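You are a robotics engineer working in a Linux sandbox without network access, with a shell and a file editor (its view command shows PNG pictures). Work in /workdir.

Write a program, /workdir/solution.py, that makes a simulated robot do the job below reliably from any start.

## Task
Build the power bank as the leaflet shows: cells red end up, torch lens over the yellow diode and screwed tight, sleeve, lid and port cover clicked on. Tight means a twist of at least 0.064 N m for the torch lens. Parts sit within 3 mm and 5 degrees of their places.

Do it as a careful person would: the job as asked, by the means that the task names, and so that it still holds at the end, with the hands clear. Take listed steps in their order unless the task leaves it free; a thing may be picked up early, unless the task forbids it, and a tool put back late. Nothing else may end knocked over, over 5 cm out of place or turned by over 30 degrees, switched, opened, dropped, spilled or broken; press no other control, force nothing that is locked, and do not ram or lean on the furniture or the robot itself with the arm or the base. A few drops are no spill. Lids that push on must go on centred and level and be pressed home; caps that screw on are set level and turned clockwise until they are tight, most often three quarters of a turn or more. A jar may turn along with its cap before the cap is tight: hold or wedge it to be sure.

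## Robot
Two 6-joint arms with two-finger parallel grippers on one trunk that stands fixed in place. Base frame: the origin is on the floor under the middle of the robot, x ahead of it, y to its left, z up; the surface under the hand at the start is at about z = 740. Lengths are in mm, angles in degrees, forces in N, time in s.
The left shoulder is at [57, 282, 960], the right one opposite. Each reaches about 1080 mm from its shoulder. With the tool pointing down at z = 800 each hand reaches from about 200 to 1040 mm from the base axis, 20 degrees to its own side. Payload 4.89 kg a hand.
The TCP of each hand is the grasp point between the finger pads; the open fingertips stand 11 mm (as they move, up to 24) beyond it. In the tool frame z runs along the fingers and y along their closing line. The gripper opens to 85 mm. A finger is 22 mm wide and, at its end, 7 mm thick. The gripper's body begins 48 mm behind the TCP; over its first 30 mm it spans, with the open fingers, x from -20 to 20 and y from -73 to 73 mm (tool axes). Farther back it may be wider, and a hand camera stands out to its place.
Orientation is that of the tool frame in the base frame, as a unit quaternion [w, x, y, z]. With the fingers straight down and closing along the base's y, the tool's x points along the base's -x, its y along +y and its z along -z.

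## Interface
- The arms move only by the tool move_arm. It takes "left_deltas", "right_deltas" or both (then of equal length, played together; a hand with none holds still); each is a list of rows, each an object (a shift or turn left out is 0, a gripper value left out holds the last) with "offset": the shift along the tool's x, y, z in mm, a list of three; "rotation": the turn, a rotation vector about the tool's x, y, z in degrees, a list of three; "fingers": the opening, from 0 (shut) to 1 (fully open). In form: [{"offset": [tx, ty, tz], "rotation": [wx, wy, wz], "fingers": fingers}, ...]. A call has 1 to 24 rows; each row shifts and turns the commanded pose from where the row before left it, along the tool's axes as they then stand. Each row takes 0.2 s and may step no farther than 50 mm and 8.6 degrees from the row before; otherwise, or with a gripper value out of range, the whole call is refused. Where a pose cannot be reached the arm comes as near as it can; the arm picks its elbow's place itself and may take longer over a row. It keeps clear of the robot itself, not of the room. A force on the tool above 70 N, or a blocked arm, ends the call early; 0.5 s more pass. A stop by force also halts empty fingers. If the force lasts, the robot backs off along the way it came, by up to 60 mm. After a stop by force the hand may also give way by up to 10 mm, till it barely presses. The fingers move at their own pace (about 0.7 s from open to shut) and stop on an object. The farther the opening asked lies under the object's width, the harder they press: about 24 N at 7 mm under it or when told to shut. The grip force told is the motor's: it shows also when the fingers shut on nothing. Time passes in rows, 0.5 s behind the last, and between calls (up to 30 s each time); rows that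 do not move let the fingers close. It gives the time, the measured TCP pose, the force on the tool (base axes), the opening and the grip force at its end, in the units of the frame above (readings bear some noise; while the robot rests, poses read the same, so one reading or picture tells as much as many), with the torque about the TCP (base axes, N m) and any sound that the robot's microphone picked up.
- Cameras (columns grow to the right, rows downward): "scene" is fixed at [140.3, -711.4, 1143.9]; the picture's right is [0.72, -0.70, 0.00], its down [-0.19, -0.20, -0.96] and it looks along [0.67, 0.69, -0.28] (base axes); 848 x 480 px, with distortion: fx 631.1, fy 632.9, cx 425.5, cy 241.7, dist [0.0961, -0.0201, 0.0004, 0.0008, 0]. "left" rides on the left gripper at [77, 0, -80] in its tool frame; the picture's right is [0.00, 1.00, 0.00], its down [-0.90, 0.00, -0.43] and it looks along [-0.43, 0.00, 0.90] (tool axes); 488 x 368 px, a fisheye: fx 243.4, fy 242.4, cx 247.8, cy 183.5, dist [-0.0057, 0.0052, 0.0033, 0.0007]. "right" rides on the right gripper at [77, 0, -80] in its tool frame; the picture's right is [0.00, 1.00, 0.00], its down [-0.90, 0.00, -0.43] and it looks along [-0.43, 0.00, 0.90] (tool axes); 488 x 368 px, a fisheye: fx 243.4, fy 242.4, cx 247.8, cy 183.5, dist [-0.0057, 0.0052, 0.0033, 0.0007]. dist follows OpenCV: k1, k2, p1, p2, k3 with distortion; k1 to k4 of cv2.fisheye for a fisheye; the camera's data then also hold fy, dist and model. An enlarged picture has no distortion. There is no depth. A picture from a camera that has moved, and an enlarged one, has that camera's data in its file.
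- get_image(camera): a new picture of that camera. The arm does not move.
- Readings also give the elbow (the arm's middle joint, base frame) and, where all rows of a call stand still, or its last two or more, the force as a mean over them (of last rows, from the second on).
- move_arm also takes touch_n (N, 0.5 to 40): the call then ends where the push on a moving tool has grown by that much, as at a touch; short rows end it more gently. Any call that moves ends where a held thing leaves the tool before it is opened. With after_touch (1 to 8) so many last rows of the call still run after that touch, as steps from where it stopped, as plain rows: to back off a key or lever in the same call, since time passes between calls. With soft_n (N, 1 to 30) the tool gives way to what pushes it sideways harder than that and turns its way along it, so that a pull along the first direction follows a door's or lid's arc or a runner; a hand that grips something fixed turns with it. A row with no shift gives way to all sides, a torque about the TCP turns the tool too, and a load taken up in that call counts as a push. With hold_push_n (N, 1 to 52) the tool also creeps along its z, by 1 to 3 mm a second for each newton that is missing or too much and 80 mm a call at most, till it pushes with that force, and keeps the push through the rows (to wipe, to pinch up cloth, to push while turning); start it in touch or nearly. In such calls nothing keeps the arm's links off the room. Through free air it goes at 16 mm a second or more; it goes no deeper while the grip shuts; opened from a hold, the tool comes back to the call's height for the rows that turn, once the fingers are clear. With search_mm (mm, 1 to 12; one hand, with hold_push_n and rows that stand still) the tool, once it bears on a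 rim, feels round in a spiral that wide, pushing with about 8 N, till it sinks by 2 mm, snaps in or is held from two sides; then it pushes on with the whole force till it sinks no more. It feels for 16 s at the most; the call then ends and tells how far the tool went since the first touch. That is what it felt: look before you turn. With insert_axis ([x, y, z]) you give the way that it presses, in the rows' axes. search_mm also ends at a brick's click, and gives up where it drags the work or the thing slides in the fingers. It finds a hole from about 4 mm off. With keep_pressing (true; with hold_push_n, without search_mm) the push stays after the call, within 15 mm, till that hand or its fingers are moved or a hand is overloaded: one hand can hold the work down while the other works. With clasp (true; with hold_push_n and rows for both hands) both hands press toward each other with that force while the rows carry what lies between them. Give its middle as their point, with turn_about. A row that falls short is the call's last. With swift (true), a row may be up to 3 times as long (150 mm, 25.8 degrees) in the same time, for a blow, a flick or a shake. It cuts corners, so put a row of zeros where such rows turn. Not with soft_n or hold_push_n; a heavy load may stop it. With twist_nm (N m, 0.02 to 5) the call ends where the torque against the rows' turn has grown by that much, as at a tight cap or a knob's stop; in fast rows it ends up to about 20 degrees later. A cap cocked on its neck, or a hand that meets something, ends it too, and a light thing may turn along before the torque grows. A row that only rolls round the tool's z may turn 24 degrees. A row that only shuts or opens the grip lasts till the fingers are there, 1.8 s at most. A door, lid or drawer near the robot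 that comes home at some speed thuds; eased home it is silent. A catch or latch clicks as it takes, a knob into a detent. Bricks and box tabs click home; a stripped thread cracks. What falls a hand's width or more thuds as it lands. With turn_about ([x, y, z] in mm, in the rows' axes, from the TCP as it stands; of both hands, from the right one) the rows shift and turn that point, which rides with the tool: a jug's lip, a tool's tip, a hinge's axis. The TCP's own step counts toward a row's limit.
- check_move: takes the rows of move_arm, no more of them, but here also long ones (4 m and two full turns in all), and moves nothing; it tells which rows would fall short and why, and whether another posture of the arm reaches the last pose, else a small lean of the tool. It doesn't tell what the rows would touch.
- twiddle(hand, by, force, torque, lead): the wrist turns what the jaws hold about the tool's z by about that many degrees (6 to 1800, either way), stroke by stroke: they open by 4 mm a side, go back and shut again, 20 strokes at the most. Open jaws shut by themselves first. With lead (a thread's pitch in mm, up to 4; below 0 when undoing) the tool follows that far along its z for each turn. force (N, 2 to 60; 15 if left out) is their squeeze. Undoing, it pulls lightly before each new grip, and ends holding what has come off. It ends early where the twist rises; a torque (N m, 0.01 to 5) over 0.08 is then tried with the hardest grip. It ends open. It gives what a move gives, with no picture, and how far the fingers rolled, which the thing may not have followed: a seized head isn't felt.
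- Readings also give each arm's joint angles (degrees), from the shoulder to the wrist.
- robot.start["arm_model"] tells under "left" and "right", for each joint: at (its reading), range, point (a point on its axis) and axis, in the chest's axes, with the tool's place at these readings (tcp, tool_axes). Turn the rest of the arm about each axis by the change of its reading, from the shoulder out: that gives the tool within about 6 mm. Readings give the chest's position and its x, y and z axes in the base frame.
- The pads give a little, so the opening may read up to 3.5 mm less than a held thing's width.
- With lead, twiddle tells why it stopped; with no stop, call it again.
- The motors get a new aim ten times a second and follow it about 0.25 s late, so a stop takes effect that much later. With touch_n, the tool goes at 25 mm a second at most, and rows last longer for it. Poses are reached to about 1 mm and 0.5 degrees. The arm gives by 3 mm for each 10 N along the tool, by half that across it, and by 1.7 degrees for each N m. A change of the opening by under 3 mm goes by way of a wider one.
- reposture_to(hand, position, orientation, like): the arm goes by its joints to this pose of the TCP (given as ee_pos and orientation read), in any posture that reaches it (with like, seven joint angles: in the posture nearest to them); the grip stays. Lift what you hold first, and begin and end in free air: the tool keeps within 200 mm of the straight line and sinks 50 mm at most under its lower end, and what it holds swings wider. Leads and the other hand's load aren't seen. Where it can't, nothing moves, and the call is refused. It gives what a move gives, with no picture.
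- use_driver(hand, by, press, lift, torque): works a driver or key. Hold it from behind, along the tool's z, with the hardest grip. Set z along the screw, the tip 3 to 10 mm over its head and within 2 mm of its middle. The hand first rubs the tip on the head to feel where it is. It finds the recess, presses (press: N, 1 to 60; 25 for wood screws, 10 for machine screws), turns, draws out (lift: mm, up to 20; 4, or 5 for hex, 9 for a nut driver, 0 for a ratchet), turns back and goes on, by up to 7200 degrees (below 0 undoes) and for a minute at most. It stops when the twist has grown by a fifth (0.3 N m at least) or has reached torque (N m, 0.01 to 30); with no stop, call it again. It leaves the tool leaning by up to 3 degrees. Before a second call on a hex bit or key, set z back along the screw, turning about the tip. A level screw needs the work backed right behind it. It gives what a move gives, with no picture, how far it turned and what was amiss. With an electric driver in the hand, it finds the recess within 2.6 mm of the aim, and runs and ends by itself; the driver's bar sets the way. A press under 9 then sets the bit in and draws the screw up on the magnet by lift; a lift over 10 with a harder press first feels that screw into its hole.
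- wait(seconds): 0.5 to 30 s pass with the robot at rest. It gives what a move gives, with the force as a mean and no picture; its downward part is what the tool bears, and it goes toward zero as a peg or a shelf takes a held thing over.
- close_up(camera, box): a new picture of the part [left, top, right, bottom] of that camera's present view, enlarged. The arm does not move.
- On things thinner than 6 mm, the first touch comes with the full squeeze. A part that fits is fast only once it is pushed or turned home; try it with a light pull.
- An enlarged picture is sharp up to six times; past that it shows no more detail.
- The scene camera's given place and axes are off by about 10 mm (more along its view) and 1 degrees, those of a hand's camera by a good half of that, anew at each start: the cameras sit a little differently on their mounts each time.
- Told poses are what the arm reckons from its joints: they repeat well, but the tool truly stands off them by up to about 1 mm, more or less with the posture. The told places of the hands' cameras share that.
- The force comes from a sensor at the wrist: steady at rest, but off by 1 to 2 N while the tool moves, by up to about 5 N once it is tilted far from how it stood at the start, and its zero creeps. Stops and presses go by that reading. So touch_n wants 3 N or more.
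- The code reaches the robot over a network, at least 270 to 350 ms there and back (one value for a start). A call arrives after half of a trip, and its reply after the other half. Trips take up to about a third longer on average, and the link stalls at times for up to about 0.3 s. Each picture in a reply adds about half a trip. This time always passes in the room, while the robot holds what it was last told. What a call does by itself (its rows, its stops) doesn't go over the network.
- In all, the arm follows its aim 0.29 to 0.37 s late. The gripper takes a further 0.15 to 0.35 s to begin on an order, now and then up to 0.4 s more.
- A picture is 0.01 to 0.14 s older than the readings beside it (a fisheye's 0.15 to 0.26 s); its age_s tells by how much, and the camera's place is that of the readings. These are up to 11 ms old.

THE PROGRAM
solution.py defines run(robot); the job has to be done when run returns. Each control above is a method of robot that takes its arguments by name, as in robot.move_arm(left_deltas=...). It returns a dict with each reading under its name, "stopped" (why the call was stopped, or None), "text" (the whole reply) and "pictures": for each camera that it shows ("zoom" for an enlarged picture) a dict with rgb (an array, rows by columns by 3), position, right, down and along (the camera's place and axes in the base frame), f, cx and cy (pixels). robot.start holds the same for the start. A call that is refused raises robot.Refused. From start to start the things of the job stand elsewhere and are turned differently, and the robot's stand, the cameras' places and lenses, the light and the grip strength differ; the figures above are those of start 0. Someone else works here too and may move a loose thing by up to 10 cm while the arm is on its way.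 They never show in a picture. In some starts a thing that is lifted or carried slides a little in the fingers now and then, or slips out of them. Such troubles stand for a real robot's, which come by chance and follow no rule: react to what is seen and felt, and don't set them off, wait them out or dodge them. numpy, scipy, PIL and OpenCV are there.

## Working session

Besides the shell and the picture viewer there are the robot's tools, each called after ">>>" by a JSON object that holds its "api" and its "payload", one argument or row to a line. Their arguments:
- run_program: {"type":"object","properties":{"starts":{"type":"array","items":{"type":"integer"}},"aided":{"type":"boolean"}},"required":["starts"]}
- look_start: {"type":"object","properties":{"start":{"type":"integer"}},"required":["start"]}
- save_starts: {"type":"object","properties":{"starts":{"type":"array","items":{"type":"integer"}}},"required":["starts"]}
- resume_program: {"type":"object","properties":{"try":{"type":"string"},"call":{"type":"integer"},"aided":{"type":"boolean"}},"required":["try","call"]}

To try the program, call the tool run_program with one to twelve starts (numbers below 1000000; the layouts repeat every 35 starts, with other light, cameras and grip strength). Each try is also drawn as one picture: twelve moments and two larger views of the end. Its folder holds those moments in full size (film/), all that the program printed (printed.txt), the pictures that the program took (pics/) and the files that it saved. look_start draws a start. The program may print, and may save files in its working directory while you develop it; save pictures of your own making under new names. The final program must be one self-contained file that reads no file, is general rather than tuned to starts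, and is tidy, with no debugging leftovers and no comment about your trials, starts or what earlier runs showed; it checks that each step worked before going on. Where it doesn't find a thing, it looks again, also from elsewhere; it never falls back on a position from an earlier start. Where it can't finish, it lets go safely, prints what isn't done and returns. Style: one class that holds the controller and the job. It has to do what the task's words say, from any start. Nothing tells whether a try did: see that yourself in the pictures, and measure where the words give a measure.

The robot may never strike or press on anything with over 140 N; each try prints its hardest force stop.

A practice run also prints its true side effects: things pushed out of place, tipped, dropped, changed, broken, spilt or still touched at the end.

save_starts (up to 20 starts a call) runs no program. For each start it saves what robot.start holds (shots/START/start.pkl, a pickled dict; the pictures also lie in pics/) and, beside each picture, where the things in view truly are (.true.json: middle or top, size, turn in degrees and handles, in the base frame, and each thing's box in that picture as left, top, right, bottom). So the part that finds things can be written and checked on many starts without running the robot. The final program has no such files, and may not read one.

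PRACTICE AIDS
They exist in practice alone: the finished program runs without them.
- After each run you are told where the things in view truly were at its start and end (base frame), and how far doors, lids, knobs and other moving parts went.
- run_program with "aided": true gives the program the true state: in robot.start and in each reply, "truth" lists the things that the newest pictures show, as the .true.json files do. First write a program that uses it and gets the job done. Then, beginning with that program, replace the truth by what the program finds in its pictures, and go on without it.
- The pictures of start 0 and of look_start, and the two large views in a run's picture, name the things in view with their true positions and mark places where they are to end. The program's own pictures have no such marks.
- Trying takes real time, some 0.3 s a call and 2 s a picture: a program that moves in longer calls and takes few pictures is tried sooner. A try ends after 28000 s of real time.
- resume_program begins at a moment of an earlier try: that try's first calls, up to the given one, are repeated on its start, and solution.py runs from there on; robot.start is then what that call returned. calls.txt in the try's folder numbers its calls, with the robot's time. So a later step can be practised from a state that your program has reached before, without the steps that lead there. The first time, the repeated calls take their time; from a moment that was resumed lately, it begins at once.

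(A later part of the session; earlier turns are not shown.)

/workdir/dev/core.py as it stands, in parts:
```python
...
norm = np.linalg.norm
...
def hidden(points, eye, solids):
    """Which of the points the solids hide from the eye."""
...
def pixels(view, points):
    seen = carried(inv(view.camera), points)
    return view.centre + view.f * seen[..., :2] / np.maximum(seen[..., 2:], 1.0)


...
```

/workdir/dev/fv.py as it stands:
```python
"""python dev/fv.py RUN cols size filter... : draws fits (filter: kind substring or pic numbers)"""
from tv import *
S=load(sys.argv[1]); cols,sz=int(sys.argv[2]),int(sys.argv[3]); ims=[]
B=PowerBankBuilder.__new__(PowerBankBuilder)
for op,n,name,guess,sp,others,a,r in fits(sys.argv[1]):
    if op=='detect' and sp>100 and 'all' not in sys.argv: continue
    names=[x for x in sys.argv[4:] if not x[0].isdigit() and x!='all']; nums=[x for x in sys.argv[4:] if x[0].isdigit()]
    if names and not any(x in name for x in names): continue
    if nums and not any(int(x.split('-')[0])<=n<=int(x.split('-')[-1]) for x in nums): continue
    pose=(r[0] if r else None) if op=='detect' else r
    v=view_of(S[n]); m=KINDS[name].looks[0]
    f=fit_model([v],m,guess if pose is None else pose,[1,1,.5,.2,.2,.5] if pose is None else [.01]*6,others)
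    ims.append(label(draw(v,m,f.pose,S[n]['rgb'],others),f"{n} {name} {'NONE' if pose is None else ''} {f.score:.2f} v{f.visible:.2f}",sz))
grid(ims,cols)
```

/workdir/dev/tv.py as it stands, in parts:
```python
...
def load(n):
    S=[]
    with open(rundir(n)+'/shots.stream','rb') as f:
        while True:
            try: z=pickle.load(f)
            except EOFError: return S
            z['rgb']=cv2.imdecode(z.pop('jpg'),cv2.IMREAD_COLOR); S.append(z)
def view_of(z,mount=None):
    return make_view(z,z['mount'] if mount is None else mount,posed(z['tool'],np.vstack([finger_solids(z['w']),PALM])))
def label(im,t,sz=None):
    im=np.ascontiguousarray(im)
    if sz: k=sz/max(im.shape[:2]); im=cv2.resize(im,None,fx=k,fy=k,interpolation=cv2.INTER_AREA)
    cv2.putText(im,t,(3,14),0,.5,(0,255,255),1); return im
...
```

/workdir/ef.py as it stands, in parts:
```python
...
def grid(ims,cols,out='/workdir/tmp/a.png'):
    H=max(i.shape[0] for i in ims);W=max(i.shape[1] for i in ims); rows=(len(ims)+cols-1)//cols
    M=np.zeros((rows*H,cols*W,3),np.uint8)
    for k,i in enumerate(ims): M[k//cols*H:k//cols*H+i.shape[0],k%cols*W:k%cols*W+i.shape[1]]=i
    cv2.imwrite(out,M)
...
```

>>> {"api": "run_program", "payload": {
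  "starts": [22,11,14,6,2,3,4,5],
  "aided": true
}}

```text
start 22: the program ran to its end; ended at 1234 s after 447 calls; force stops 0; side effects: none; picture: runs/029_start22/film.png
truly, at the start (base frame, mm): minus plate middle [760.0, -150.0, 757.0], turned -90.0 degrees; deep cell holder middle [1023.0, -288.0, 759.0], turned 119.0 degrees; battery cell middle [745.0, 305.0, 780.0], turned -90.0 degrees; battery cell middle [745.0, 263.0, 780.0], turned -43.0 degrees; battery cell middle [745.0, 221.0, 780.0], turned 4.0 degrees; battery cell middle [745.0, 179.0, 780.0], turned 51.0 degrees; battery cell middle [745.0, 137.0, 780.0], turned 98.0 degrees; battery cell middle [805.0, 305.0, 780.0], turned 145.0 degrees; battery cell middle [805.0, 263.0, 780.0], turned -168.0 degrees; battery cell middle [805.0, 221.0, 780.0], turned -121.0 degrees; battery cell middle [805.0, 179.0, 780.0], turned -74.0 degrees; battery cell middle [838.0, 117.0, 780.0], turned -141.0 degrees; shallow cell holder middle [744.0, 44.0, 758.0], turned -35.0 degrees; plus plate middle [842.0, -290.0, 757.0], turned -90.0 degrees; circuit board middle [925.0, -150.0, 760.0], turned -90.0 degrees; case sleeve middle [915.0, 290.0, 785.0], turned -90.0 degrees
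truly, at the end (base frame, mm): minus plate middle [865.0, 6.0, 753.0], turned -90.0 degrees; battery cell middle [854.0, -38.0, 786.0], turned -105.0 degrees; battery cell middle [854.0, 4.0, 786.0], turned -101.0 degrees; battery cell middle [854.0, 48.0, 786.0], turned 39.0 degrees; battery cell middle [876.0, -16.0, 786.0], turned 74.0 degrees; battery cell middle [876.0, 26.0, 786.0], turned 120.0 degrees; battery cell middle [854.0, -17.0, 786.0], turned 133.0 degrees; battery cell middle [854.0, 26.0, 786.0], turned -138.0 degrees; battery cell middle [875.0, -38.0, 786.0], turned -110.0 degrees; battery cell middle [875.0, 5.0, 786.0], turned -68.0 degrees; battery cell middle [876.0, 48.0, 786.0], turned -152.0 degrees; shallow cell holder middle [865.0, 5.0, 819.0], turned -90.0 degrees; plus plate middle [865.0, 5.0, 822.0], turned -90.0 degrees; circuit board middle [865.0, 5.0, 826.0], turned -90.0 degrees; case sleeve middle [866.0, 5.0, 795.0], turned -90.0 degrees; top lid middle [866.0, 5.0, 836.0], turned -90.0 degrees
Trying again: the port cover did not click.
Trying again: the port cover did not click.
Trying again: the port cover did not click.
Trying again: the port cover did not click.
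Trying again: the port cover did not click.
Trying again: the port cover did not click.
Trying again: the port cover did not click.
Trying again: the port cover did not click.
Stopped: the port cover could not be fitted. Not done: port cover.
calls 447 pics 117 real s 1411 cpu 54

start 11: the program ran to its end; ended at 1205 s after 448 calls; force stops 0; side effects: none; picture: runs/029_start11/film.png
truly, at the start (base frame, mm): minus plate middle [810.0, -300.0, 757.0], turned -90.0 degrees; deep cell holder middle [766.0, -420.0, 763.0], turned 139.0 degrees; battery cell middle [795.0, 155.0, 780.0], turned -90.0 degrees; battery cell middle [795.0, 113.0, 780.0], turned -43.0 degrees; battery cell middle [795.0, 71.0, 780.0], turned 4.0 degrees; battery cell middle [795.0, 29.0, 780.0], turned 51.0 degrees; battery cell middle [795.0, -13.0, 780.0], turned 98.0 degrees; battery cell middle [855.0, 155.0, 780.0], turned 145.0 degrees; battery cell middle [855.0, 113.0, 780.0], turned -168.0 degrees; battery cell middle [855.0, 71.0, 780.0], turned -121.0 degrees; battery cell middle [855.0, 29.0, 780.0], turned -74.0 degrees; battery cell middle [855.0, -13.0, 780.0], turned -27.0 degrees; shallow cell holder middle [797.0, -94.0, 758.0], turned 156.0 degrees; plus plate middle [892.0, -440.0, 757.0], turned -90.0 degrees; circuit board middle [975.0, -300.0, 760.0], turned -90.0 degrees; case sleeve middle [965.0, 140.0, 785.0], turned -90.0 degrees
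truly, at the end (base frame, mm): minus plate middle [916.0, -144.0, 753.0], turned -90.0 degrees; deep cell holder middle [915.0, -144.0, 769.0], turned -90.0 degrees; battery cell middle [904.0, -187.0, 786.0], turned -111.0 degrees; battery cell middle [904.0, -143.0, 786.0], turned -69.0 degrees; battery cell middle [905.0, -101.0, 786.0], turned -20.0 degrees; battery cell middle [926.0, -123.0, 786.0], turned 76.0 degrees; battery cell middle [905.0, -165.0, 786.0], turned 133.0 degrees; battery cell middle [904.0, -122.0, 786.0], turned 162.0 degrees; battery cell middle [926.0, -187.0, 786.0], turned -157.0 degrees; shallow cell holder middle [915.0, -144.0, 819.0], turned -90.0 degrees; plus plate middle [915.0, -144.0, 822.0], turned -90.0 degrees; circuit board middle [915.0, -144.0, 826.0], turned -90.0 degrees; case sleeve middle [916.0, -144.0, 795.0], turned -90.0 degrees; top lid middle [916.0, -144.0, 836.0], turned -90.0 degrees; torch lens middle [915.0, -182.0, 847.0], turned -23.0 degrees; port cover middle [615.0, -276.0, 745.0], turned -89.0 degrees
Trying again: the port cover did not click.
Trying again: the port cover did not click.
Trying again: the port cover did not click.
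Trying again: the port cover did not click.
Trying again: the port cover did not click.
Trying again: the port cover did not click.
Trying again: the port cover did not click.
Trying again: the port cover did not click.
Stopped: the port cover could not be fitted. Not done: port cover.
calls 448 pics 117 real s 1392 cpu 56

start 14: the program ran to its end; ended at 84 s after 35 calls; force stops 0; side effects: none; picture: runs/029_start14/film.png
truly, at the start (base frame, mm): minus plate middle [810.0, -250.0, 757.0], turned -90.0 degrees; deep cell holder middle [715.0, -292.0, 760.0], turned -133.0 degrees; battery cell middle [795.0, 205.0, 780.0], turned -90.0 degrees; battery cell middle [795.0, 163.0, 780.0], turned -43.0 degrees; battery cell middle [795.0, 121.0, 780.0], turned 4.0 degrees; battery cell middle [795.0, 79.0, 780.0], turned 51.0 degrees; battery cell middle [795.0, 37.0, 780.0], turned 98.0 degrees; battery cell middle [855.0, 205.0, 780.0], turned 145.0 degrees; battery cell middle [855.0, 163.0, 780.0], turned -168.0 degrees; battery cell middle [855.0, 121.0, 780.0], turned -121.0 degrees; battery cell middle [855.0, 79.0, 780.0], turned -74.0 degrees; battery cell middle [855.0, 37.0, 780.0], turned -27.0 degrees; shallow cell holder middle [892.0, -250.0, 758.0], turned -90.0 degrees; plus plate middle [892.0, -390.0, 757.0], turned -90.0 degrees; circuit board middle [975.0, -250.0, 760.0], turned -90.0 degrees; case sleeve middle [965.0, 190.0, 785.0], turned -90.0 degrees
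truly, at the end (base frame, mm): minus plate middle [810.0, -250.0, 757.0], turned -90.0 degrees; deep cell holder middle [715.0, -292.0, 760.0], turned -133.0 degrees; battery cell middle [795.0, 205.0, 780.0], turned -90.0 degrees; battery cell middle [795.0, 163.0, 780.0], turned -43.0 degrees; battery cell middle [795.0, 121.0, 780.0], turned 4.0 degrees; battery cell middle [795.0, 79.0, 780.0], turned 51.0 degrees; battery cell middle [795.0, 37.0, 780.0], turned 98.0 degrees; battery cell middle [855.0, 205.0, 780.0], turned 145.0 degrees; battery cell middle [855.0, 163.0, 780.0], turned -168.0 degrees; battery cell middle [855.0, 121.0, 780.0], turned -121.0 degrees; battery cell middle [855.0, 79.0, 780.0], turned -74.0 degrees; battery cell middle [855.0, 37.0, 780.0], turned -27.0 degrees; shallow cell holder middle [892.0, -250.0, 758.0], turned -90.0 degrees; plus plate middle [892.0, -390.0, 757.0], turned -90.0 degrees; circuit board middle [975.0, -250.0, 760.0], turned -90.0 degrees; case sleeve middle [965.0, 190.0, 785.0], turned -90.0 degrees
Stopped: the left camera does not see the jig. Not done: minus plate, deep holder, cell, cell, cell, cell, cell, cell, cell, cell, cell, cell, shallow holder, plus plate, circuit board, sleeve, lid, torch lens, port cover.
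calls 35 pics 15 real s 61 cpu 2

start 6: the program ran to its end; ended at 1294 s after 485 calls; force stops 0; side effects: none; picture: runs/029_start6/film.png
truly, at the start (base frame, mm): minus plate middle [760.0, -200.0, 757.0], turned -90.0 degrees; deep cell holder middle [631.0, -112.0, 755.0], turned 52.0 degrees; battery cell middle [745.0, 255.0, 780.0], turned -90.0 degrees; battery cell middle [745.0, 213.0, 780.0], turned -43.0 degrees; battery cell middle [745.0, 171.0, 780.0], turned 4.0 degrees; battery cell middle [745.0, 129.0, 780.0], turned 51.0 degrees; battery cell middle [745.0, 87.0, 780.0], turned 98.0 degrees; battery cell middle [805.0, 255.0, 780.0], turned 145.0 degrees; battery cell middle [1076.0, 232.0, 772.0], turned -148.0 degrees; battery cell middle [805.0, 171.0, 780.0], turned -121.0 degrees; battery cell middle [805.0, 129.0, 780.0], turned -74.0 degrees; battery cell middle [805.0, 87.0, 780.0], turned -27.0 degrees; shallow cell holder middle [645.0, 12.0, 750.0], turned 28.0 degrees; plus plate middle [842.0, -340.0, 757.0], turned -90.0 degrees; circuit board middle [925.0, -200.0, 760.0], turned -90.0 degrees; case sleeve middle [915.0, 240.0, 785.0], turned -90.0 degrees
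truly, at the end (base frame, mm): minus plate middle [865.0, -44.0, 753.0], turned -90.0 degrees; deep cell holder middle [866.0, -45.0, 769.0], turned 90.0 degrees; battery cell middle [855.0, -66.0, 786.0], turned -120.0 degrees; battery cell middle [855.0, -23.0, 786.0], turned -24.0 degrees; battery cell middle [855.0, -2.0, 786.0], turned -18.0 degrees; battery cell middle [876.0, -67.0, 786.0], turned 31.0 degrees; battery cell middle [876.0, -24.0, 786.0], turned 90.0 degrees; battery cell middle [855.0, -45.0, 786.0], turned 116.0 degrees; battery cell middle [855.0, -88.0, 786.0], turned -174.0 degrees; battery cell middle [876.0, -88.0, 786.0], turned -127.0 degrees; battery cell middle [876.0, -45.0, 786.0], turned -113.0 degrees; battery cell middle [876.0, -2.0, 786.0], turned -55.0 degrees; shallow cell holder middle [866.0, -45.0, 819.0], turned 90.0 degrees; plus plate middle [866.0, -45.0, 822.0], turned -90.0 degrees; circuit board middle [866.0, -45.0, 826.0], turned -90.0 degrees; case sleeve middle [865.0, -45.0, 795.0], turned -90.0 degrees
Trying again: the port cover did not click.
Trying again: the port cover did not click.
Trying again: the port cover did not click.
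Trying again: the port cover did not click.
Trying again: the port cover did not click.
Trying again: the port cover did not click.
Trying again: the port cover did not click.
Trying again: the port cover did not click.
Stopped: the port cover could not be fitted. Not done: port cover.
calls 485 pics 128 real s 1372 cpu 54

start 2: the program ran to its end; ended at 1195 s after 451 calls; force stops 0; side effects: none; picture: runs/029_start2/film.png
truly, at the start (base frame, mm): minus plate middle [760.0, -300.0, 757.0], turned -90.0 degrees; deep cell holder middle [735.0, -431.0, 763.0], turned 86.0 degrees; battery cell middle [756.0, 202.0, 780.0], turned 3.0 degrees; battery cell middle [745.0, 113.0, 780.0], turned -43.0 degrees; battery cell middle [745.0, 71.0, 780.0], turned 4.0 degrees; battery cell middle [745.0, 29.0, 780.0], turned 51.0 degrees; battery cell middle [745.0, -13.0, 780.0], turned 98.0 degrees; battery cell middle [805.0, 155.0, 780.0], turned 145.0 degrees; battery cell middle [805.0, 113.0, 780.0], turned -168.0 degrees; battery cell middle [805.0, 71.0, 780.0], turned -121.0 degrees; battery cell middle [805.0, 29.0, 780.0], turned -74.0 degrees; battery cell middle [849.0, -38.0, 780.0], turned 87.0 degrees; shallow cell holder middle [728.0, -164.0, 758.0], turned 160.0 degrees; plus plate middle [842.0, -440.0, 757.0], turned -90.0 degrees; circuit board middle [925.0, -300.0, 760.0], turned -90.0 degrees; case sleeve middle [915.0, 140.0, 785.0], turned -90.0 degrees
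truly, at the end (base frame, mm): minus plate middle [865.0, -144.0, 753.0], turned -90.0 degrees; deep cell holder middle [865.0, -144.0, 769.0], turned 90.0 degrees; battery cell middle [854.0, -187.0, 786.0], turned -22.0 degrees; battery cell middle [854.0, -144.0, 786.0], turned -68.0 degrees; battery cell middle [854.0, -101.0, 786.0], turned -19.0 degrees; battery cell middle [875.0, -166.0, 786.0], turned 31.0 degrees; battery cell middle [875.0, -122.0, 786.0], turned 74.0 degrees; battery cell middle [854.0, -166.0, 786.0], turned 134.0 degrees; battery cell middle [854.0, -123.0, 786.0], turned 161.0 degrees; battery cell middle [875.0, -187.0, 786.0], turned -153.0 degrees; battery cell middle [875.0, -144.0, 786.0], turned -112.0 degrees; battery cell middle [875.0, -101.0, 786.0], turned 96.0 degrees; shallow cell holder middle [864.0, -144.0, 819.0], turned -90.0 degrees; plus plate middle [864.0, -144.0, 822.0], turned -90.0 degrees; circuit board middle [864.0, -144.0, 826.0], turned -90.0 degrees; case sleeve middle [865.0, -144.0, 795.0], turned -90.0 degrees
Trying again: the sleeve was not where it had been seen.
Trying again: the sleeve left the fingers.
Trying again: the port cover did not click.
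Trying again: the port cover did not click.
Trying again: the port cover did not click.
Trying again: the port cover did not click.
Trying again: the port cover did not click.
Trying again: the port cover did not click.
Trying again: the port cover did not click.
Trying again: the port cover did not click.
Stopped: the port cover could not be fitted. Not done: port cover.
calls 451 pics 119 real s 1311 cpu 52

start 3: the program ran to its end; ended at 763 s after 310 calls; force stops 0; side effects: none; picture: runs/029_start3/film.png
truly, at the start (base frame, mm): minus plate middle [760.0, -150.0, 757.0], turned -90.0 degrees; deep cell holder middle [732.0, -280.0, 763.0], turned 108.0 degrees; battery cell middle [745.0, 305.0, 780.0], turned -90.0 degrees; battery cell middle [745.0, 263.0, 780.0], turned -43.0 degrees; battery cell middle [745.0, 221.0, 780.0], turned 4.0 degrees; battery cell middle [745.0, 179.0, 780.0], turned 51.0 degrees; battery cell middle [745.0, 137.0, 780.0], turned 98.0 degrees; battery cell middle [805.0, 305.0, 780.0], turned 145.0 degrees; battery cell middle [805.0, 263.0, 780.0], turned -168.0 degrees; battery cell middle [805.0, 221.0, 780.0], turned -121.0 degrees; battery cell middle [805.0, 179.0, 780.0], turned -74.0 degrees; battery cell middle [805.0, 137.0, 780.0], turned -27.0 degrees; shallow cell holder middle [648.0, -116.0, 750.0], turned 101.0 degrees; plus plate middle [842.0, -290.0, 757.0], turned -90.0 degrees; circuit board middle [925.0, -150.0, 760.0], turned -90.0 degrees; case sleeve middle [915.0, 290.0, 785.0], turned -90.0 degrees
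truly, at the end (base frame, mm): minus plate middle [865.0, 6.0, 753.0], turned -90.0 degrees; deep cell holder middle [866.0, 5.0, 769.0], turned 90.0 degrees; battery cell middle [855.0, 5.0, 786.0], turned -120.0 degrees; battery cell middle [855.0, -16.0, 786.0], turned -71.0 degrees; battery cell middle [565.0, 276.0, 749.0], turned 23.0 degrees; battery cell middle [876.0, -16.0, 786.0], turned 77.0 degrees; battery cell middle [876.0, 27.0, 786.0], turned 121.0 degrees; battery cell middle [855.0, 27.0, 786.0], turned 71.0 degrees; battery cell middle [855.0, 49.0, 786.0], turned -176.0 degrees; battery cell middle [876.0, -37.0, 786.0], turned -113.0 degrees; battery cell middle [876.0, 6.0, 786.0], turned -70.0 degrees; battery cell middle [876.0, 48.0, 786.0], turned -18.0 degrees; shallow cell holder middle [648.0, -116.0, 750.0], turned 101.0 degrees; plus plate middle [842.0, -290.0, 757.0], turned -90.0 degrees; circuit board middle [925.0, -150.0, 760.0], turned -90.0 degrees; case sleeve middle [915.0, 290.0, 785.0], turned -90.0 degrees
Trying again: the cell left the fingers.
Trying again: the cell was not where it had been seen.
Trying again: the cell was not where it had been seen.
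Trying again: the cell was not where it had been seen.
Trying again: the cell was not where it had been seen.
Stopped: the cell was not found. Not done: cell, shallow holder, plus plate, circuit board, sleeve, lid, torch lens, port cover.
calls 310 pics 114 real s 691 cpu 68

start 4: the program ran to its end; ended at 2044 s after 897 calls; force stops 0; side effects: none; picture: runs/029_start4/film.png
truly, at the start (base frame, mm): minus plate middle [760.0, -200.0, 757.0], turned -90.0 degrees; deep cell holder middle [651.0, -59.0, 759.0], turned 165.0 degrees; battery cell middle [745.0, 255.0, 780.0], turned -90.0 degrees; battery cell middle [745.0, 213.0, 780.0], turned -43.0 degrees; battery cell middle [745.0, 171.0, 780.0], turned 4.0 degrees; battery cell middle [745.0, 129.0, 780.0], turned 51.0 degrees; battery cell middle [745.0, 87.0, 780.0], turned 98.0 degrees; battery cell middle [805.0, 255.0, 780.0], turned 145.0 degrees; battery cell middle [805.0, 213.0, 780.0], turned -168.0 degrees; battery cell middle [805.0, 171.0, 780.0], turned -121.0 degrees; battery cell middle [805.0, 129.0, 780.0], turned -74.0 degrees; battery cell middle [805.0, 87.0, 780.0], turned -27.0 degrees; shallow cell holder middle [623.0, -176.0, 750.0], turned 116.0 degrees; plus plate middle [842.0, -340.0, 757.0], turned -90.0 degrees; circuit board middle [925.0, -200.0, 760.0], turned -90.0 degrees; case sleeve middle [925.0, 246.0, 785.0], turned -33.0 degrees
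truly, at the end (base frame, mm): minus plate middle [865.0, -45.0, 753.0], turned -90.0 degrees; deep cell holder middle [865.0, -46.0, 769.0], turned -90.0 degrees; battery cell middle [854.0, -46.0, 786.0], turned -120.0 degrees; battery cell middle [854.0, -3.0, 786.0], turned -67.0 degrees; battery cell middle [775.0, -20.0, 757.0], turned -27.0 degrees; battery cell middle [764.0, 108.0, 775.0], turned 45.0 degrees; battery cell middle [876.0, -25.0, 786.0], turned 89.0 degrees; battery cell middle [855.0, -25.0, 786.0], turned 116.0 degrees; battery cell middle [875.0, -89.0, 786.0], turned 162.0 degrees; battery cell middle [876.0, -68.0, 786.0], turned -142.0 degrees; battery cell middle [876.0, -46.0, 786.0], turned -111.0 degrees; battery cell middle [876.0, -3.0, 786.0], turned -51.0 degrees; shallow cell holder middle [623.0, -176.0, 750.0], turned 116.0 degrees; plus plate middle [842.0, -340.0, 757.0], turned -90.0 degrees; circuit board middle [925.0, -200.0, 760.0], turned -90.0 degrees; case sleeve middle [925.0, 246.0, 785.0], turned -33.0 degrees
Trying again: the cell left the fingers.
Trying again: the cell left the fingers.
Trying again: the cell was not where it had been seen.
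Stopped: the cell was not found. Not done: cell, cell, shallow holder, plus plate, circuit board, sleeve, lid, torch lens, port cover.
calls 897 pics 388 real s 1846 cpu 172

start 5: the program ran to its end; ended at 1953 s after 900 calls; force stops 0; side effects: none; picture: runs/029_start5/film.png
truly, at the start (base frame, mm): minus plate middle [760.0, -200.0, 757.0], turned -90.0 degrees; deep cell holder middle [682.0, -25.0, 760.0], turned 102.0 degrees; battery cell middle [745.0, 255.0, 780.0], turned -90.0 degrees; battery cell middle [745.0, 213.0, 780.0], turned -43.0 degrees; battery cell middle [745.0, 171.0, 780.0], turned 4.0 degrees; battery cell middle [745.0, 129.0, 780.0], turned 51.0 degrees; battery cell middle [745.0, 87.0, 780.0], turned 98.0 degrees; battery cell middle [805.0, 255.0, 780.0], turned 145.0 degrees; battery cell middle [805.0, 213.0, 780.0], turned -168.0 degrees; battery cell middle [805.0, 171.0, 780.0], turned -121.0 degrees; battery cell middle [805.0, 129.0, 780.0], turned -74.0 degrees; battery cell middle [805.0, 87.0, 780.0], turned -27.0 degrees; shallow cell holder middle [842.0, -200.0, 758.0], turned -90.0 degrees; plus plate middle [842.0, -340.0, 757.0], turned -90.0 degrees; circuit board middle [925.0, -200.0, 760.0], turned -90.0 degrees; case sleeve middle [915.0, 240.0, 785.0], turned -90.0 degrees
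truly, at the end (base frame, mm): minus plate middle [865.0, -46.0, 753.0], turned -91.0 degrees; deep cell holder middle [865.0, -46.0, 769.0], turned 90.0 degrees; battery cell middle [854.0, -46.0, 786.0], turned -121.0 degrees; battery cell middle [854.0, -2.0, 786.0], turned -69.0 degrees; battery cell middle [875.0, -89.0, 786.0], turned -18.0 degrees; battery cell middle [876.0, -46.0, 786.0], turned 47.0 degrees; battery cell middle [876.0, -25.0, 786.0], turned 91.0 degrees; battery cell middle [855.0, -24.0, 786.0], turned 118.0 degrees; battery cell middle [779.0, 144.0, 768.0], turned -57.0 degrees; battery cell middle [875.0, -68.0, 786.0], turned -140.0 degrees; battery cell middle [771.0, 188.0, 757.0], turned 2.0 degrees; battery cell middle [876.0, -3.0, 786.0], turned -51.0 degrees; shallow cell holder middle [842.0, -200.0, 758.0], turned -90.0 degrees; plus plate middle [842.0, -340.0, 757.0], turned -90.0 degrees; circuit board middle [925.0, -200.0, 760.0], turned -90.0 degrees; case sleeve middle [915.0, 240.0, 785.0], turned -90.0 degrees
Trying again: the minus plate left the fingers.
Trying again: the cell left the fingers.
Trying again: the cell left the fingers.
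Stopped: the cell was not found. Not done: cell, cell, shallow holder, plus plate, circuit board, sleeve, lid, torch lens, port cover.
calls 900 pics 389 real s 2424 cpu 176
```

```bash
cd /workdir; grep -n "STEP 18" -A42 runs/029_start22/log.txt | cut -c1-200; for r in 2 3 4 5; do echo == $r; grep -B7 "TROUBLE.*left the" runs/029_start$r/log.txt | grep -v "pic#\|lowered" | cut -c1-200; done
```

```text
507:    ===== STEP 18 port cover at call 301 real 943
508-    attempt at call 301
509-    plan port cover [ 925.83 -315.46  747.98] yaw 0.3 tilt 0.0 0.0s right cost 25.1 grasp [-3.38  0.   29.79] tilt 8 open 28 rolls 2 -22
510-302 t845/947 r sight_stack>travel n19 at [861.5, 30.0, 931.8] F [0.0, -0.8, 1.2] Tz 0.04 w 84.8  
511-303 pic#85 right sight_stack>look
512-    measure lid [865.68   5.05 826.92] yaw -90.3 tilt 0.1 d [-1.    0.43 -0.58] [-0.02  0.08 -0.31] sc 0.99 
513-304 t850/952 r pick>travel n14 at [922.6, -314.9, 855.6] F [0.0, -0.8, 0.9] Tz 0.02 w 28.1  
514-305 pic#86 right pick>look
515-    detect port cover ['[ 925.2  -315.7   747.98] yaw 0.1 tilt 0.0 sc 1.00'] 
516-306 t855/956 r pick>lower n17 at [922.5, -315.6, 777.3] F [0.1, -0.6, 1.0] Tz 0.04 w 28.1  
517-    lowered True off [ 0.68  0.1  -0.48] [-0.34 -0.15 -0.02] slack 91
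518-307 t857/958 r pick>grip n1 at [922.5, -315.5, 777.4] F [0.1, -0.8, 0.9] Tz 0.03 w 12.1  
519-308 t861/963 r travel n16 at [861.2, 31.8, 882.7] F [0.2, -0.5, 1.0] Tz 0.02 w 12.1  
520-309 pic#87 right insert>measure_hold>look
521-    measure port cover [864.92  30.99 852.98] yaw 0.6 tilt 0.1 d [ 0.32 -0.87  0.07] [0.03 0.02 0.43] sc 0.92 
522-310 t864/966 r insert n5 at [861.6, 32.8, 877.4] F [-0.1, -0.6, 0.7] Tz 0.03 w 12.1  
523-311 t866/970 r insert>lower n6 at [862.4, 31.8, 869.6] F [0.8, -3.4, 0.4] Tz 0.04 w 12.1 TOUCH {'heard': 'snap'}
524-    lowered True off [ 0.28 -0.38  1.38] [-0.23 -0.01 -0.38] slack 23
525-312 t868/975 r click_home>ease n4 at [862.2, 31.7, 869.6] F [1.7, -2.9, -0.3] Tz 0.06 w 12.1  
526-313 t870/980 r click_home>ease n5 at [861.3, 32.3, 873.4] F [0.3, -0.7, 0.5] Tz 0.03 w 12.1  {'heard': 'pop'}
527-314 t872/985 r click_home n4 at [861.1, 32.2, 870.6] F [0.9, -1.6, 1.4] Tz 0.05 w 12.1  
528-    TROUBLE the port cover did not click
529-315 t876/991 r put_aside>travel n15 at [560.8, -255.3, 859.9] F [0.2, -0.6, 0.8] Tz 0.04 w 12.1  
530-316 pic#88 right put_aside>measure_hold>look
531-    measure port cover [ 564.37 -255.56  830.15] yaw -0.7 tilt 0.1 d [-0.14  0.62 -0.03] [ 0.   -0.01 -0.63] sc 0.77 
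532-317 t881/1000 r put_aside>lower n17 at [561.3, -255.7, 779.8] F [0.1, -0.9, 0.9] Tz 0.05 w 12.1  
533-    lowered True off [0.02 0.1  0.05] [-0.01 -0.01  0.13] slack 436
534-318 t884/1003 r put_aside>lower n11 at [561.5, -255.7, 769.4] F [0.1, -1.1, 1.1] Tz 0.05 w 12.1 TOUCH 
535-    lowered True off [0.22 0.1  3.65] [-0.01 -0.01  0.13] slack 438
536-319 t886/1006 r put_aside>let_go n4 at [561.1, -255.8, 799.3] F [0.1, -1.0, -0.3] Tz 0.02 w 25.9  
537-    attempt at call 319
538-    plan port cover [ 564.84 -256.06  740.  ] yaw 0.0 tilt 0.0 0.0s right cost 22.4 grasp [-3.38  0.   29.79] tilt 8 open 28 rolls -4 -22
539-320 t892/1010 r sight_stack>travel n18 at [862.5, 31.5, 930.6] F [0.5, -0.8, 0.6] Tz 0.03 w 85.1  
540-321 pic#89 right sight_stack>look
541-    measure lid [864.89   4.91 826.91] yaw -90.5 tilt 0.1 d [ 0.14 -0.79 -0.59] [-0.04  0.1  -0.15] sc 0.98 
542-322 t898/1017 r pick>travel n16 at [561.1, -255.6, 854.3] F [0.2, -0.6, 0.9] Tz 0.03 w 28.4  
543-323 pic#90 right pick>look
544-    detect port cover ['[ 564.28 -255.9   739.98] yaw 0.7 tilt 0.0 sc 1.00'] 
545-324 t904/1024 r pick>lower n21 at [561.1, -255.5, 769.3] F [0.3, -0.8, 1.4] Tz 0.04 w 28.4  
546-    lowered True off [ 0.2   0.44 -0.47] [0.07 0.43 0.27] slack 438
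547-325 t906/1026 r pick>grip n1 at [561.2, -255.5, 769.5] F [0.0, -0.8, 0.9] Tz 0.05 w 12.1  
548-326 t911/1034 r travel n18 at [860.8, 31.7, 883.6] F [-0.3, -1.1, 0.9] Tz 0.04 w 12.1  
549-327 pic#91 right insert>measure_hold>look
== 2
241 t588/535 r pick>travel n20 at [561.7, 205.4, 846.1] F [0.0, 1.5, -0.3] Tz 0.03 w 68.2  
    detect sleeve ['[562.67 205.55 740.43] yaw 90.2 tilt 0.0 sc 1.00'] | mid [562.7 205.5 777.4] true [563.0, 206.0, 777.0] -90.0 0
243 t592/538 r pick>lower n9 at [563.1, 205.6, 815.1] F [-0.1, 0.5, 0.3] Tz 0.01 w 68.2  
244 t594/540 r pick>grip n1 at [563.2, 205.5, 815.4] F [0.0, 1.4, 0.5] Tz 0.01 w 51.4  
245 t597/541 r travel n19 at [605.4, 156.8, 909.6] F [-1.5, 2.3, 1.6] Tz 0.0 w 0.0 stopped in row 9 (right hand): the held thing left the tool; the commanded pose is now the measured one 
    TROUBLE the sleeve left the fingers
== 3
135 t351/364 l pick>travel n13 at [744.3, 222.0, 852.9] F [-0.9, -0.4, 0.0] Tz 0.02 w 33.6  
    detect cell ['[744.62 220.67 747.99] yaw 0.0 tilt 0.0 sc 1.00'] | mid [744.6 220.7 780.5] true [745.0, 221.0, 780.0] 4.0 0
137 t355/366 l pick>lower n9 at [744.3, 221.6, 820.8] F [-0.6, 0.2, -0.4] Tz 0.02 w 33.6  
138 t357/367 l pick>grip n1 at [745.1, 220.9, 821.1] F [-0.4, 0.3, 0.0] Tz 0.02 w 18.1  
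139 t359/370 l travel n14 at [765.7, 186.0, 905.5] F [-0.6, 0.9, 0.0] Tz -0.01 w 0.0 stopped in row 9 (left hand): the held thing left the tool; the commanded pose is now the measured one 
    TROUBLE the cell left the fingers
== 4
114 t298/321 r pick>travel n11 at [743.5, 129.1, 853.3] F [0.1, 0.6, 1.0] Tz 0.01 w 34.3  
    detect cell ['[744.99 128.93 748.  ] yaw -0.0 tilt 0.0 sc 1.00'] | mid [745.  128.9 780.5] true [745.0, 129.0, 780.0] 51.0 0
116 t302/324 r pick>lower n9 at [744.9, 128.7, 821.3] F [0.9, 0.5, 0.5] Tz 0.02 w 34.3  
117 t304/326 r pick>grip n1 at [745.0, 128.7, 821.7] F [1.4, 0.4, 1.7] Tz 0.02 w 17.9  
118 t306/327 r travel n13 at [759.0, 108.7, 906.7] F [-0.7, 2.1, 1.7] Tz 0.0 w 0.0 stopped in row 8 (right hand): the held thing left the tool; the commanded pose is now the measured one 
    TROUBLE the cell left the fingers
--
310 t746/637 r pick>travel n22 at [744.9, 171.0, 853.1] F [0.7, -0.2, 0.3] Tz 0.02 w 34.1  
    detect cell ['[744.97 171.1  748.  ] yaw -0.0 tilt 0.0 sc 1.00'] | mid [745.  171.1 780.5] true [745.0, 171.0, 780.0] 4.0 0
312 t750/641 r pick>lower n9 at [746.2, 170.6, 821.0] F [0.6, -0.5, 1.1] Tz 0.02 w 34.1  
313 t751/644 r pick>grip n1 at [746.2, 170.6, 821.3] F [0.8, -0.2, 1.3] Tz 0.02 w 18.5  
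314 t755/649 r travel n15 at [875.6, -89.1, 907.2] F [0.8, 0.7, 0.1] Tz 0.02 w 0.0 stopped in row 15 (right hand): the held thing left the tool; the commanded pose is now the measured one 
    TROUBLE the cell left the fingers
== 5
55 t155/198 r pick>travel n10 at [760.4, -201.2, 849.6] F [-0.5, 0.3, 0.6] Tz -0.01 w 59.1  
    detect minus plate ['[ 760.2  -200.34  756.66] yaw 90.0 tilt 0.0 sc 1.00'] | mid [ 760.2 -200.3  757.7] true [760.0, -200.0, 757.0] -90.0 0
57 t160/201 r pick>lower n16 at [760.6, -200.8, 776.1] F [-0.5, 0.2, 0.4] Tz -0.03 w 59.1  
58 t162/203 r pick>grip n1 at [760.6, -200.8, 776.3] F [0.0, 0.3, 0.3] Tz -0.02 w 42.8  
59 t165/205 r travel n12 at [767.8, -188.1, 853.0] F [-0.4, 0.5, 0.3] Tz -0.02 w 5.3 stopped in row 7 (right hand): the held thing left the tool; the commanded pose is now the measured one 
    TROUBLE the minus plate left the fingers
--
108 t275/294 r pick>travel n10 at [801.7, 126.6, 854.1] F [-0.3, -0.8, 0.2] Tz 0.01 w 34.4  
    detect cell ['[804.87 128.87 747.99] yaw 0.0 tilt 0.0 sc 1.00'] | mid [804.9 128.9 780.5] true [805.0, 129.0, 780.0] -74.0 0
110 t278/296 r pick>lower n9 at [802.5, 126.0, 822.7] F [-0.2, -0.2, 1.1] Tz -0.02 w 34.4  
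111 t280/297 r pick>grip n1 at [802.6, 126.0, 823.0] F [0.0, -1.0, 1.4] Tz -0.01 w 17.9  
112 t282/300 r travel n12 at [836.6, 38.9, 909.1] F [-1.0, 0.7, 1.7] Tz -0.02 w 0.0 stopped in row 10 (right hand): the held thing left the tool; the commanded pose is now the measured one 
    TROUBLE the cell left the fingers
--
507 t1132/1713 l pick>travel n11 at [805.1, 213.5, 853.9] F [-0.4, 0.1, 0.2] Tz 0.01 w 33.9  
    detect cell ['[804.67 213.38 747.99] yaw 0.0 tilt 0.0 sc 1.00'] | mid [804.7 213.4 780.5] true [805.0, 213.0, 780.0] -168.0 0
509 t1135/1718 l pick>lower n9 at [804.9, 213.4, 821.7] F [-0.6, 0.4, 0.9] Tz 0.0 w 33.9  
510 t1137/1721 l pick>grip n1 at [804.8, 213.4, 821.7] F [-0.5, 0.2, 1.5] Tz -0.01 w 17.9  
511 t1140/1724 l travel n13 at [813.6, 174.0, 904.8] F [-0.3, -0.7, 0.6] Tz 0.01 w 0.0 stopped in row 8 (left hand): the held thing left the tool; the commanded pose is now the measured one 
    TROUBLE the cell left the fingers
```

```bash
cd /workdir; cat > dev/cv.py <<'EOF'
"""crops around world points: python dev/cv.py cols size  run:x,y,z:radius:picfrom-picto:max ..."""
from tv import *
ims=[]
for a in sys.argv[3:]:
    run,p,rad,rng,mx=a.split(':'); p=np.array(p.split(','),float); S=load(run); lo,hi=map(int,rng.split('-')); c=[]
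    for n in range(lo,min(hi+1,len(S))):
        v=view_of(S[n]); u=pixels(v,p); d=norm(p-v.camera[:3,3]); h=float(rad)*v.f/d; sh=S[n]['rgb'].shape
        if .6*h<u[0]<sh[1]-.6*h and .6*h<u[1]<sh[0]-.6*h and not hidden(p[None],v.camera[:3,3],v.blockers)[0]:
            c.append(label(cv2.getRectSubPix(np.ascontiguousarray(S[n]['rgb'][...,::-1]),(int(2*h),int(2*h)),(float(u[0]),float(u[1]))),f'{run} {n} d{d:.0f}',int(sys.argv[2])))
        if len(c)==int(mx): break
    ims+=c
grid(ims,int(sys.argv[1]))
EOF
python dev/cv.py 5 380 29/4:764,108,775:60:45-80:5 29/4:775,-20,757:60:150-388:5 29/5:779,144,768:60:45-80:5 29/5:771,188,757:60:260-389:5 29/3:565,276,749:60:50-114:5; cp tmp/a.png tmp/b.png; python dev/fv.py 29/14 5 380 jig; grep measure runs/029_start14/log.txt | cut -c1-150
```

```text
    measure jig [914.05 -94.45 751.39] yaw 90.0 tilt 0.3 d [-0.12  0.26  0.28] [-1.34 -0.02  0.07] sc 1.00 
    measure jig [914.79 -95.25 750.92] yaw 90.0 tilt 0.6 d [-0.92 -0.49 -0.17] [-0.73 -0.24  0.07] sc 1.00 
    measure jig [914.44 -97.25 750.47] yaw 90.1 tilt 0.4 d [-2.92 -0.15 -0.62] [-0.81  0.41  0.17] sc 1.00 
    measure jig [914.17 -95.8  749.58] yaw 90.4 tilt 1.6 d [-1.48  0.1  -1.53] [ 0.35 -0.43  0.44] sc 0.99 
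    measure jig [915.61 -94.07 752.22] yaw 90.1 tilt 0.8 d [ 0.27 -1.29  1.13] [-1.8  -0.19  0.1 ] sc 1.00 
    measure jig [916.01 -93.36 750.66] yaw 90.1 tilt 0.3 d [ 0.97 -1.72 -0.42] [-1.38  0.18  0.12] sc 1.00 
    measure jig [913.17 -94.17 750.71] yaw 90.2 tilt 0.4 d [ 0.16  1.13 -0.42] [-1.46  0.06  0.2 ] sc 1.00 
    measure jig None  
    measure jig None  
    measure jig None  
    measure jig [919.69 -88.78 739.97] yaw -89.7 tilt 0.3 d [-6.69  4.07 -8.03] [0.21 0.16 0.33] sc 1.00 
    measure jig None  
    measure jig None  
    measure jig None  
```

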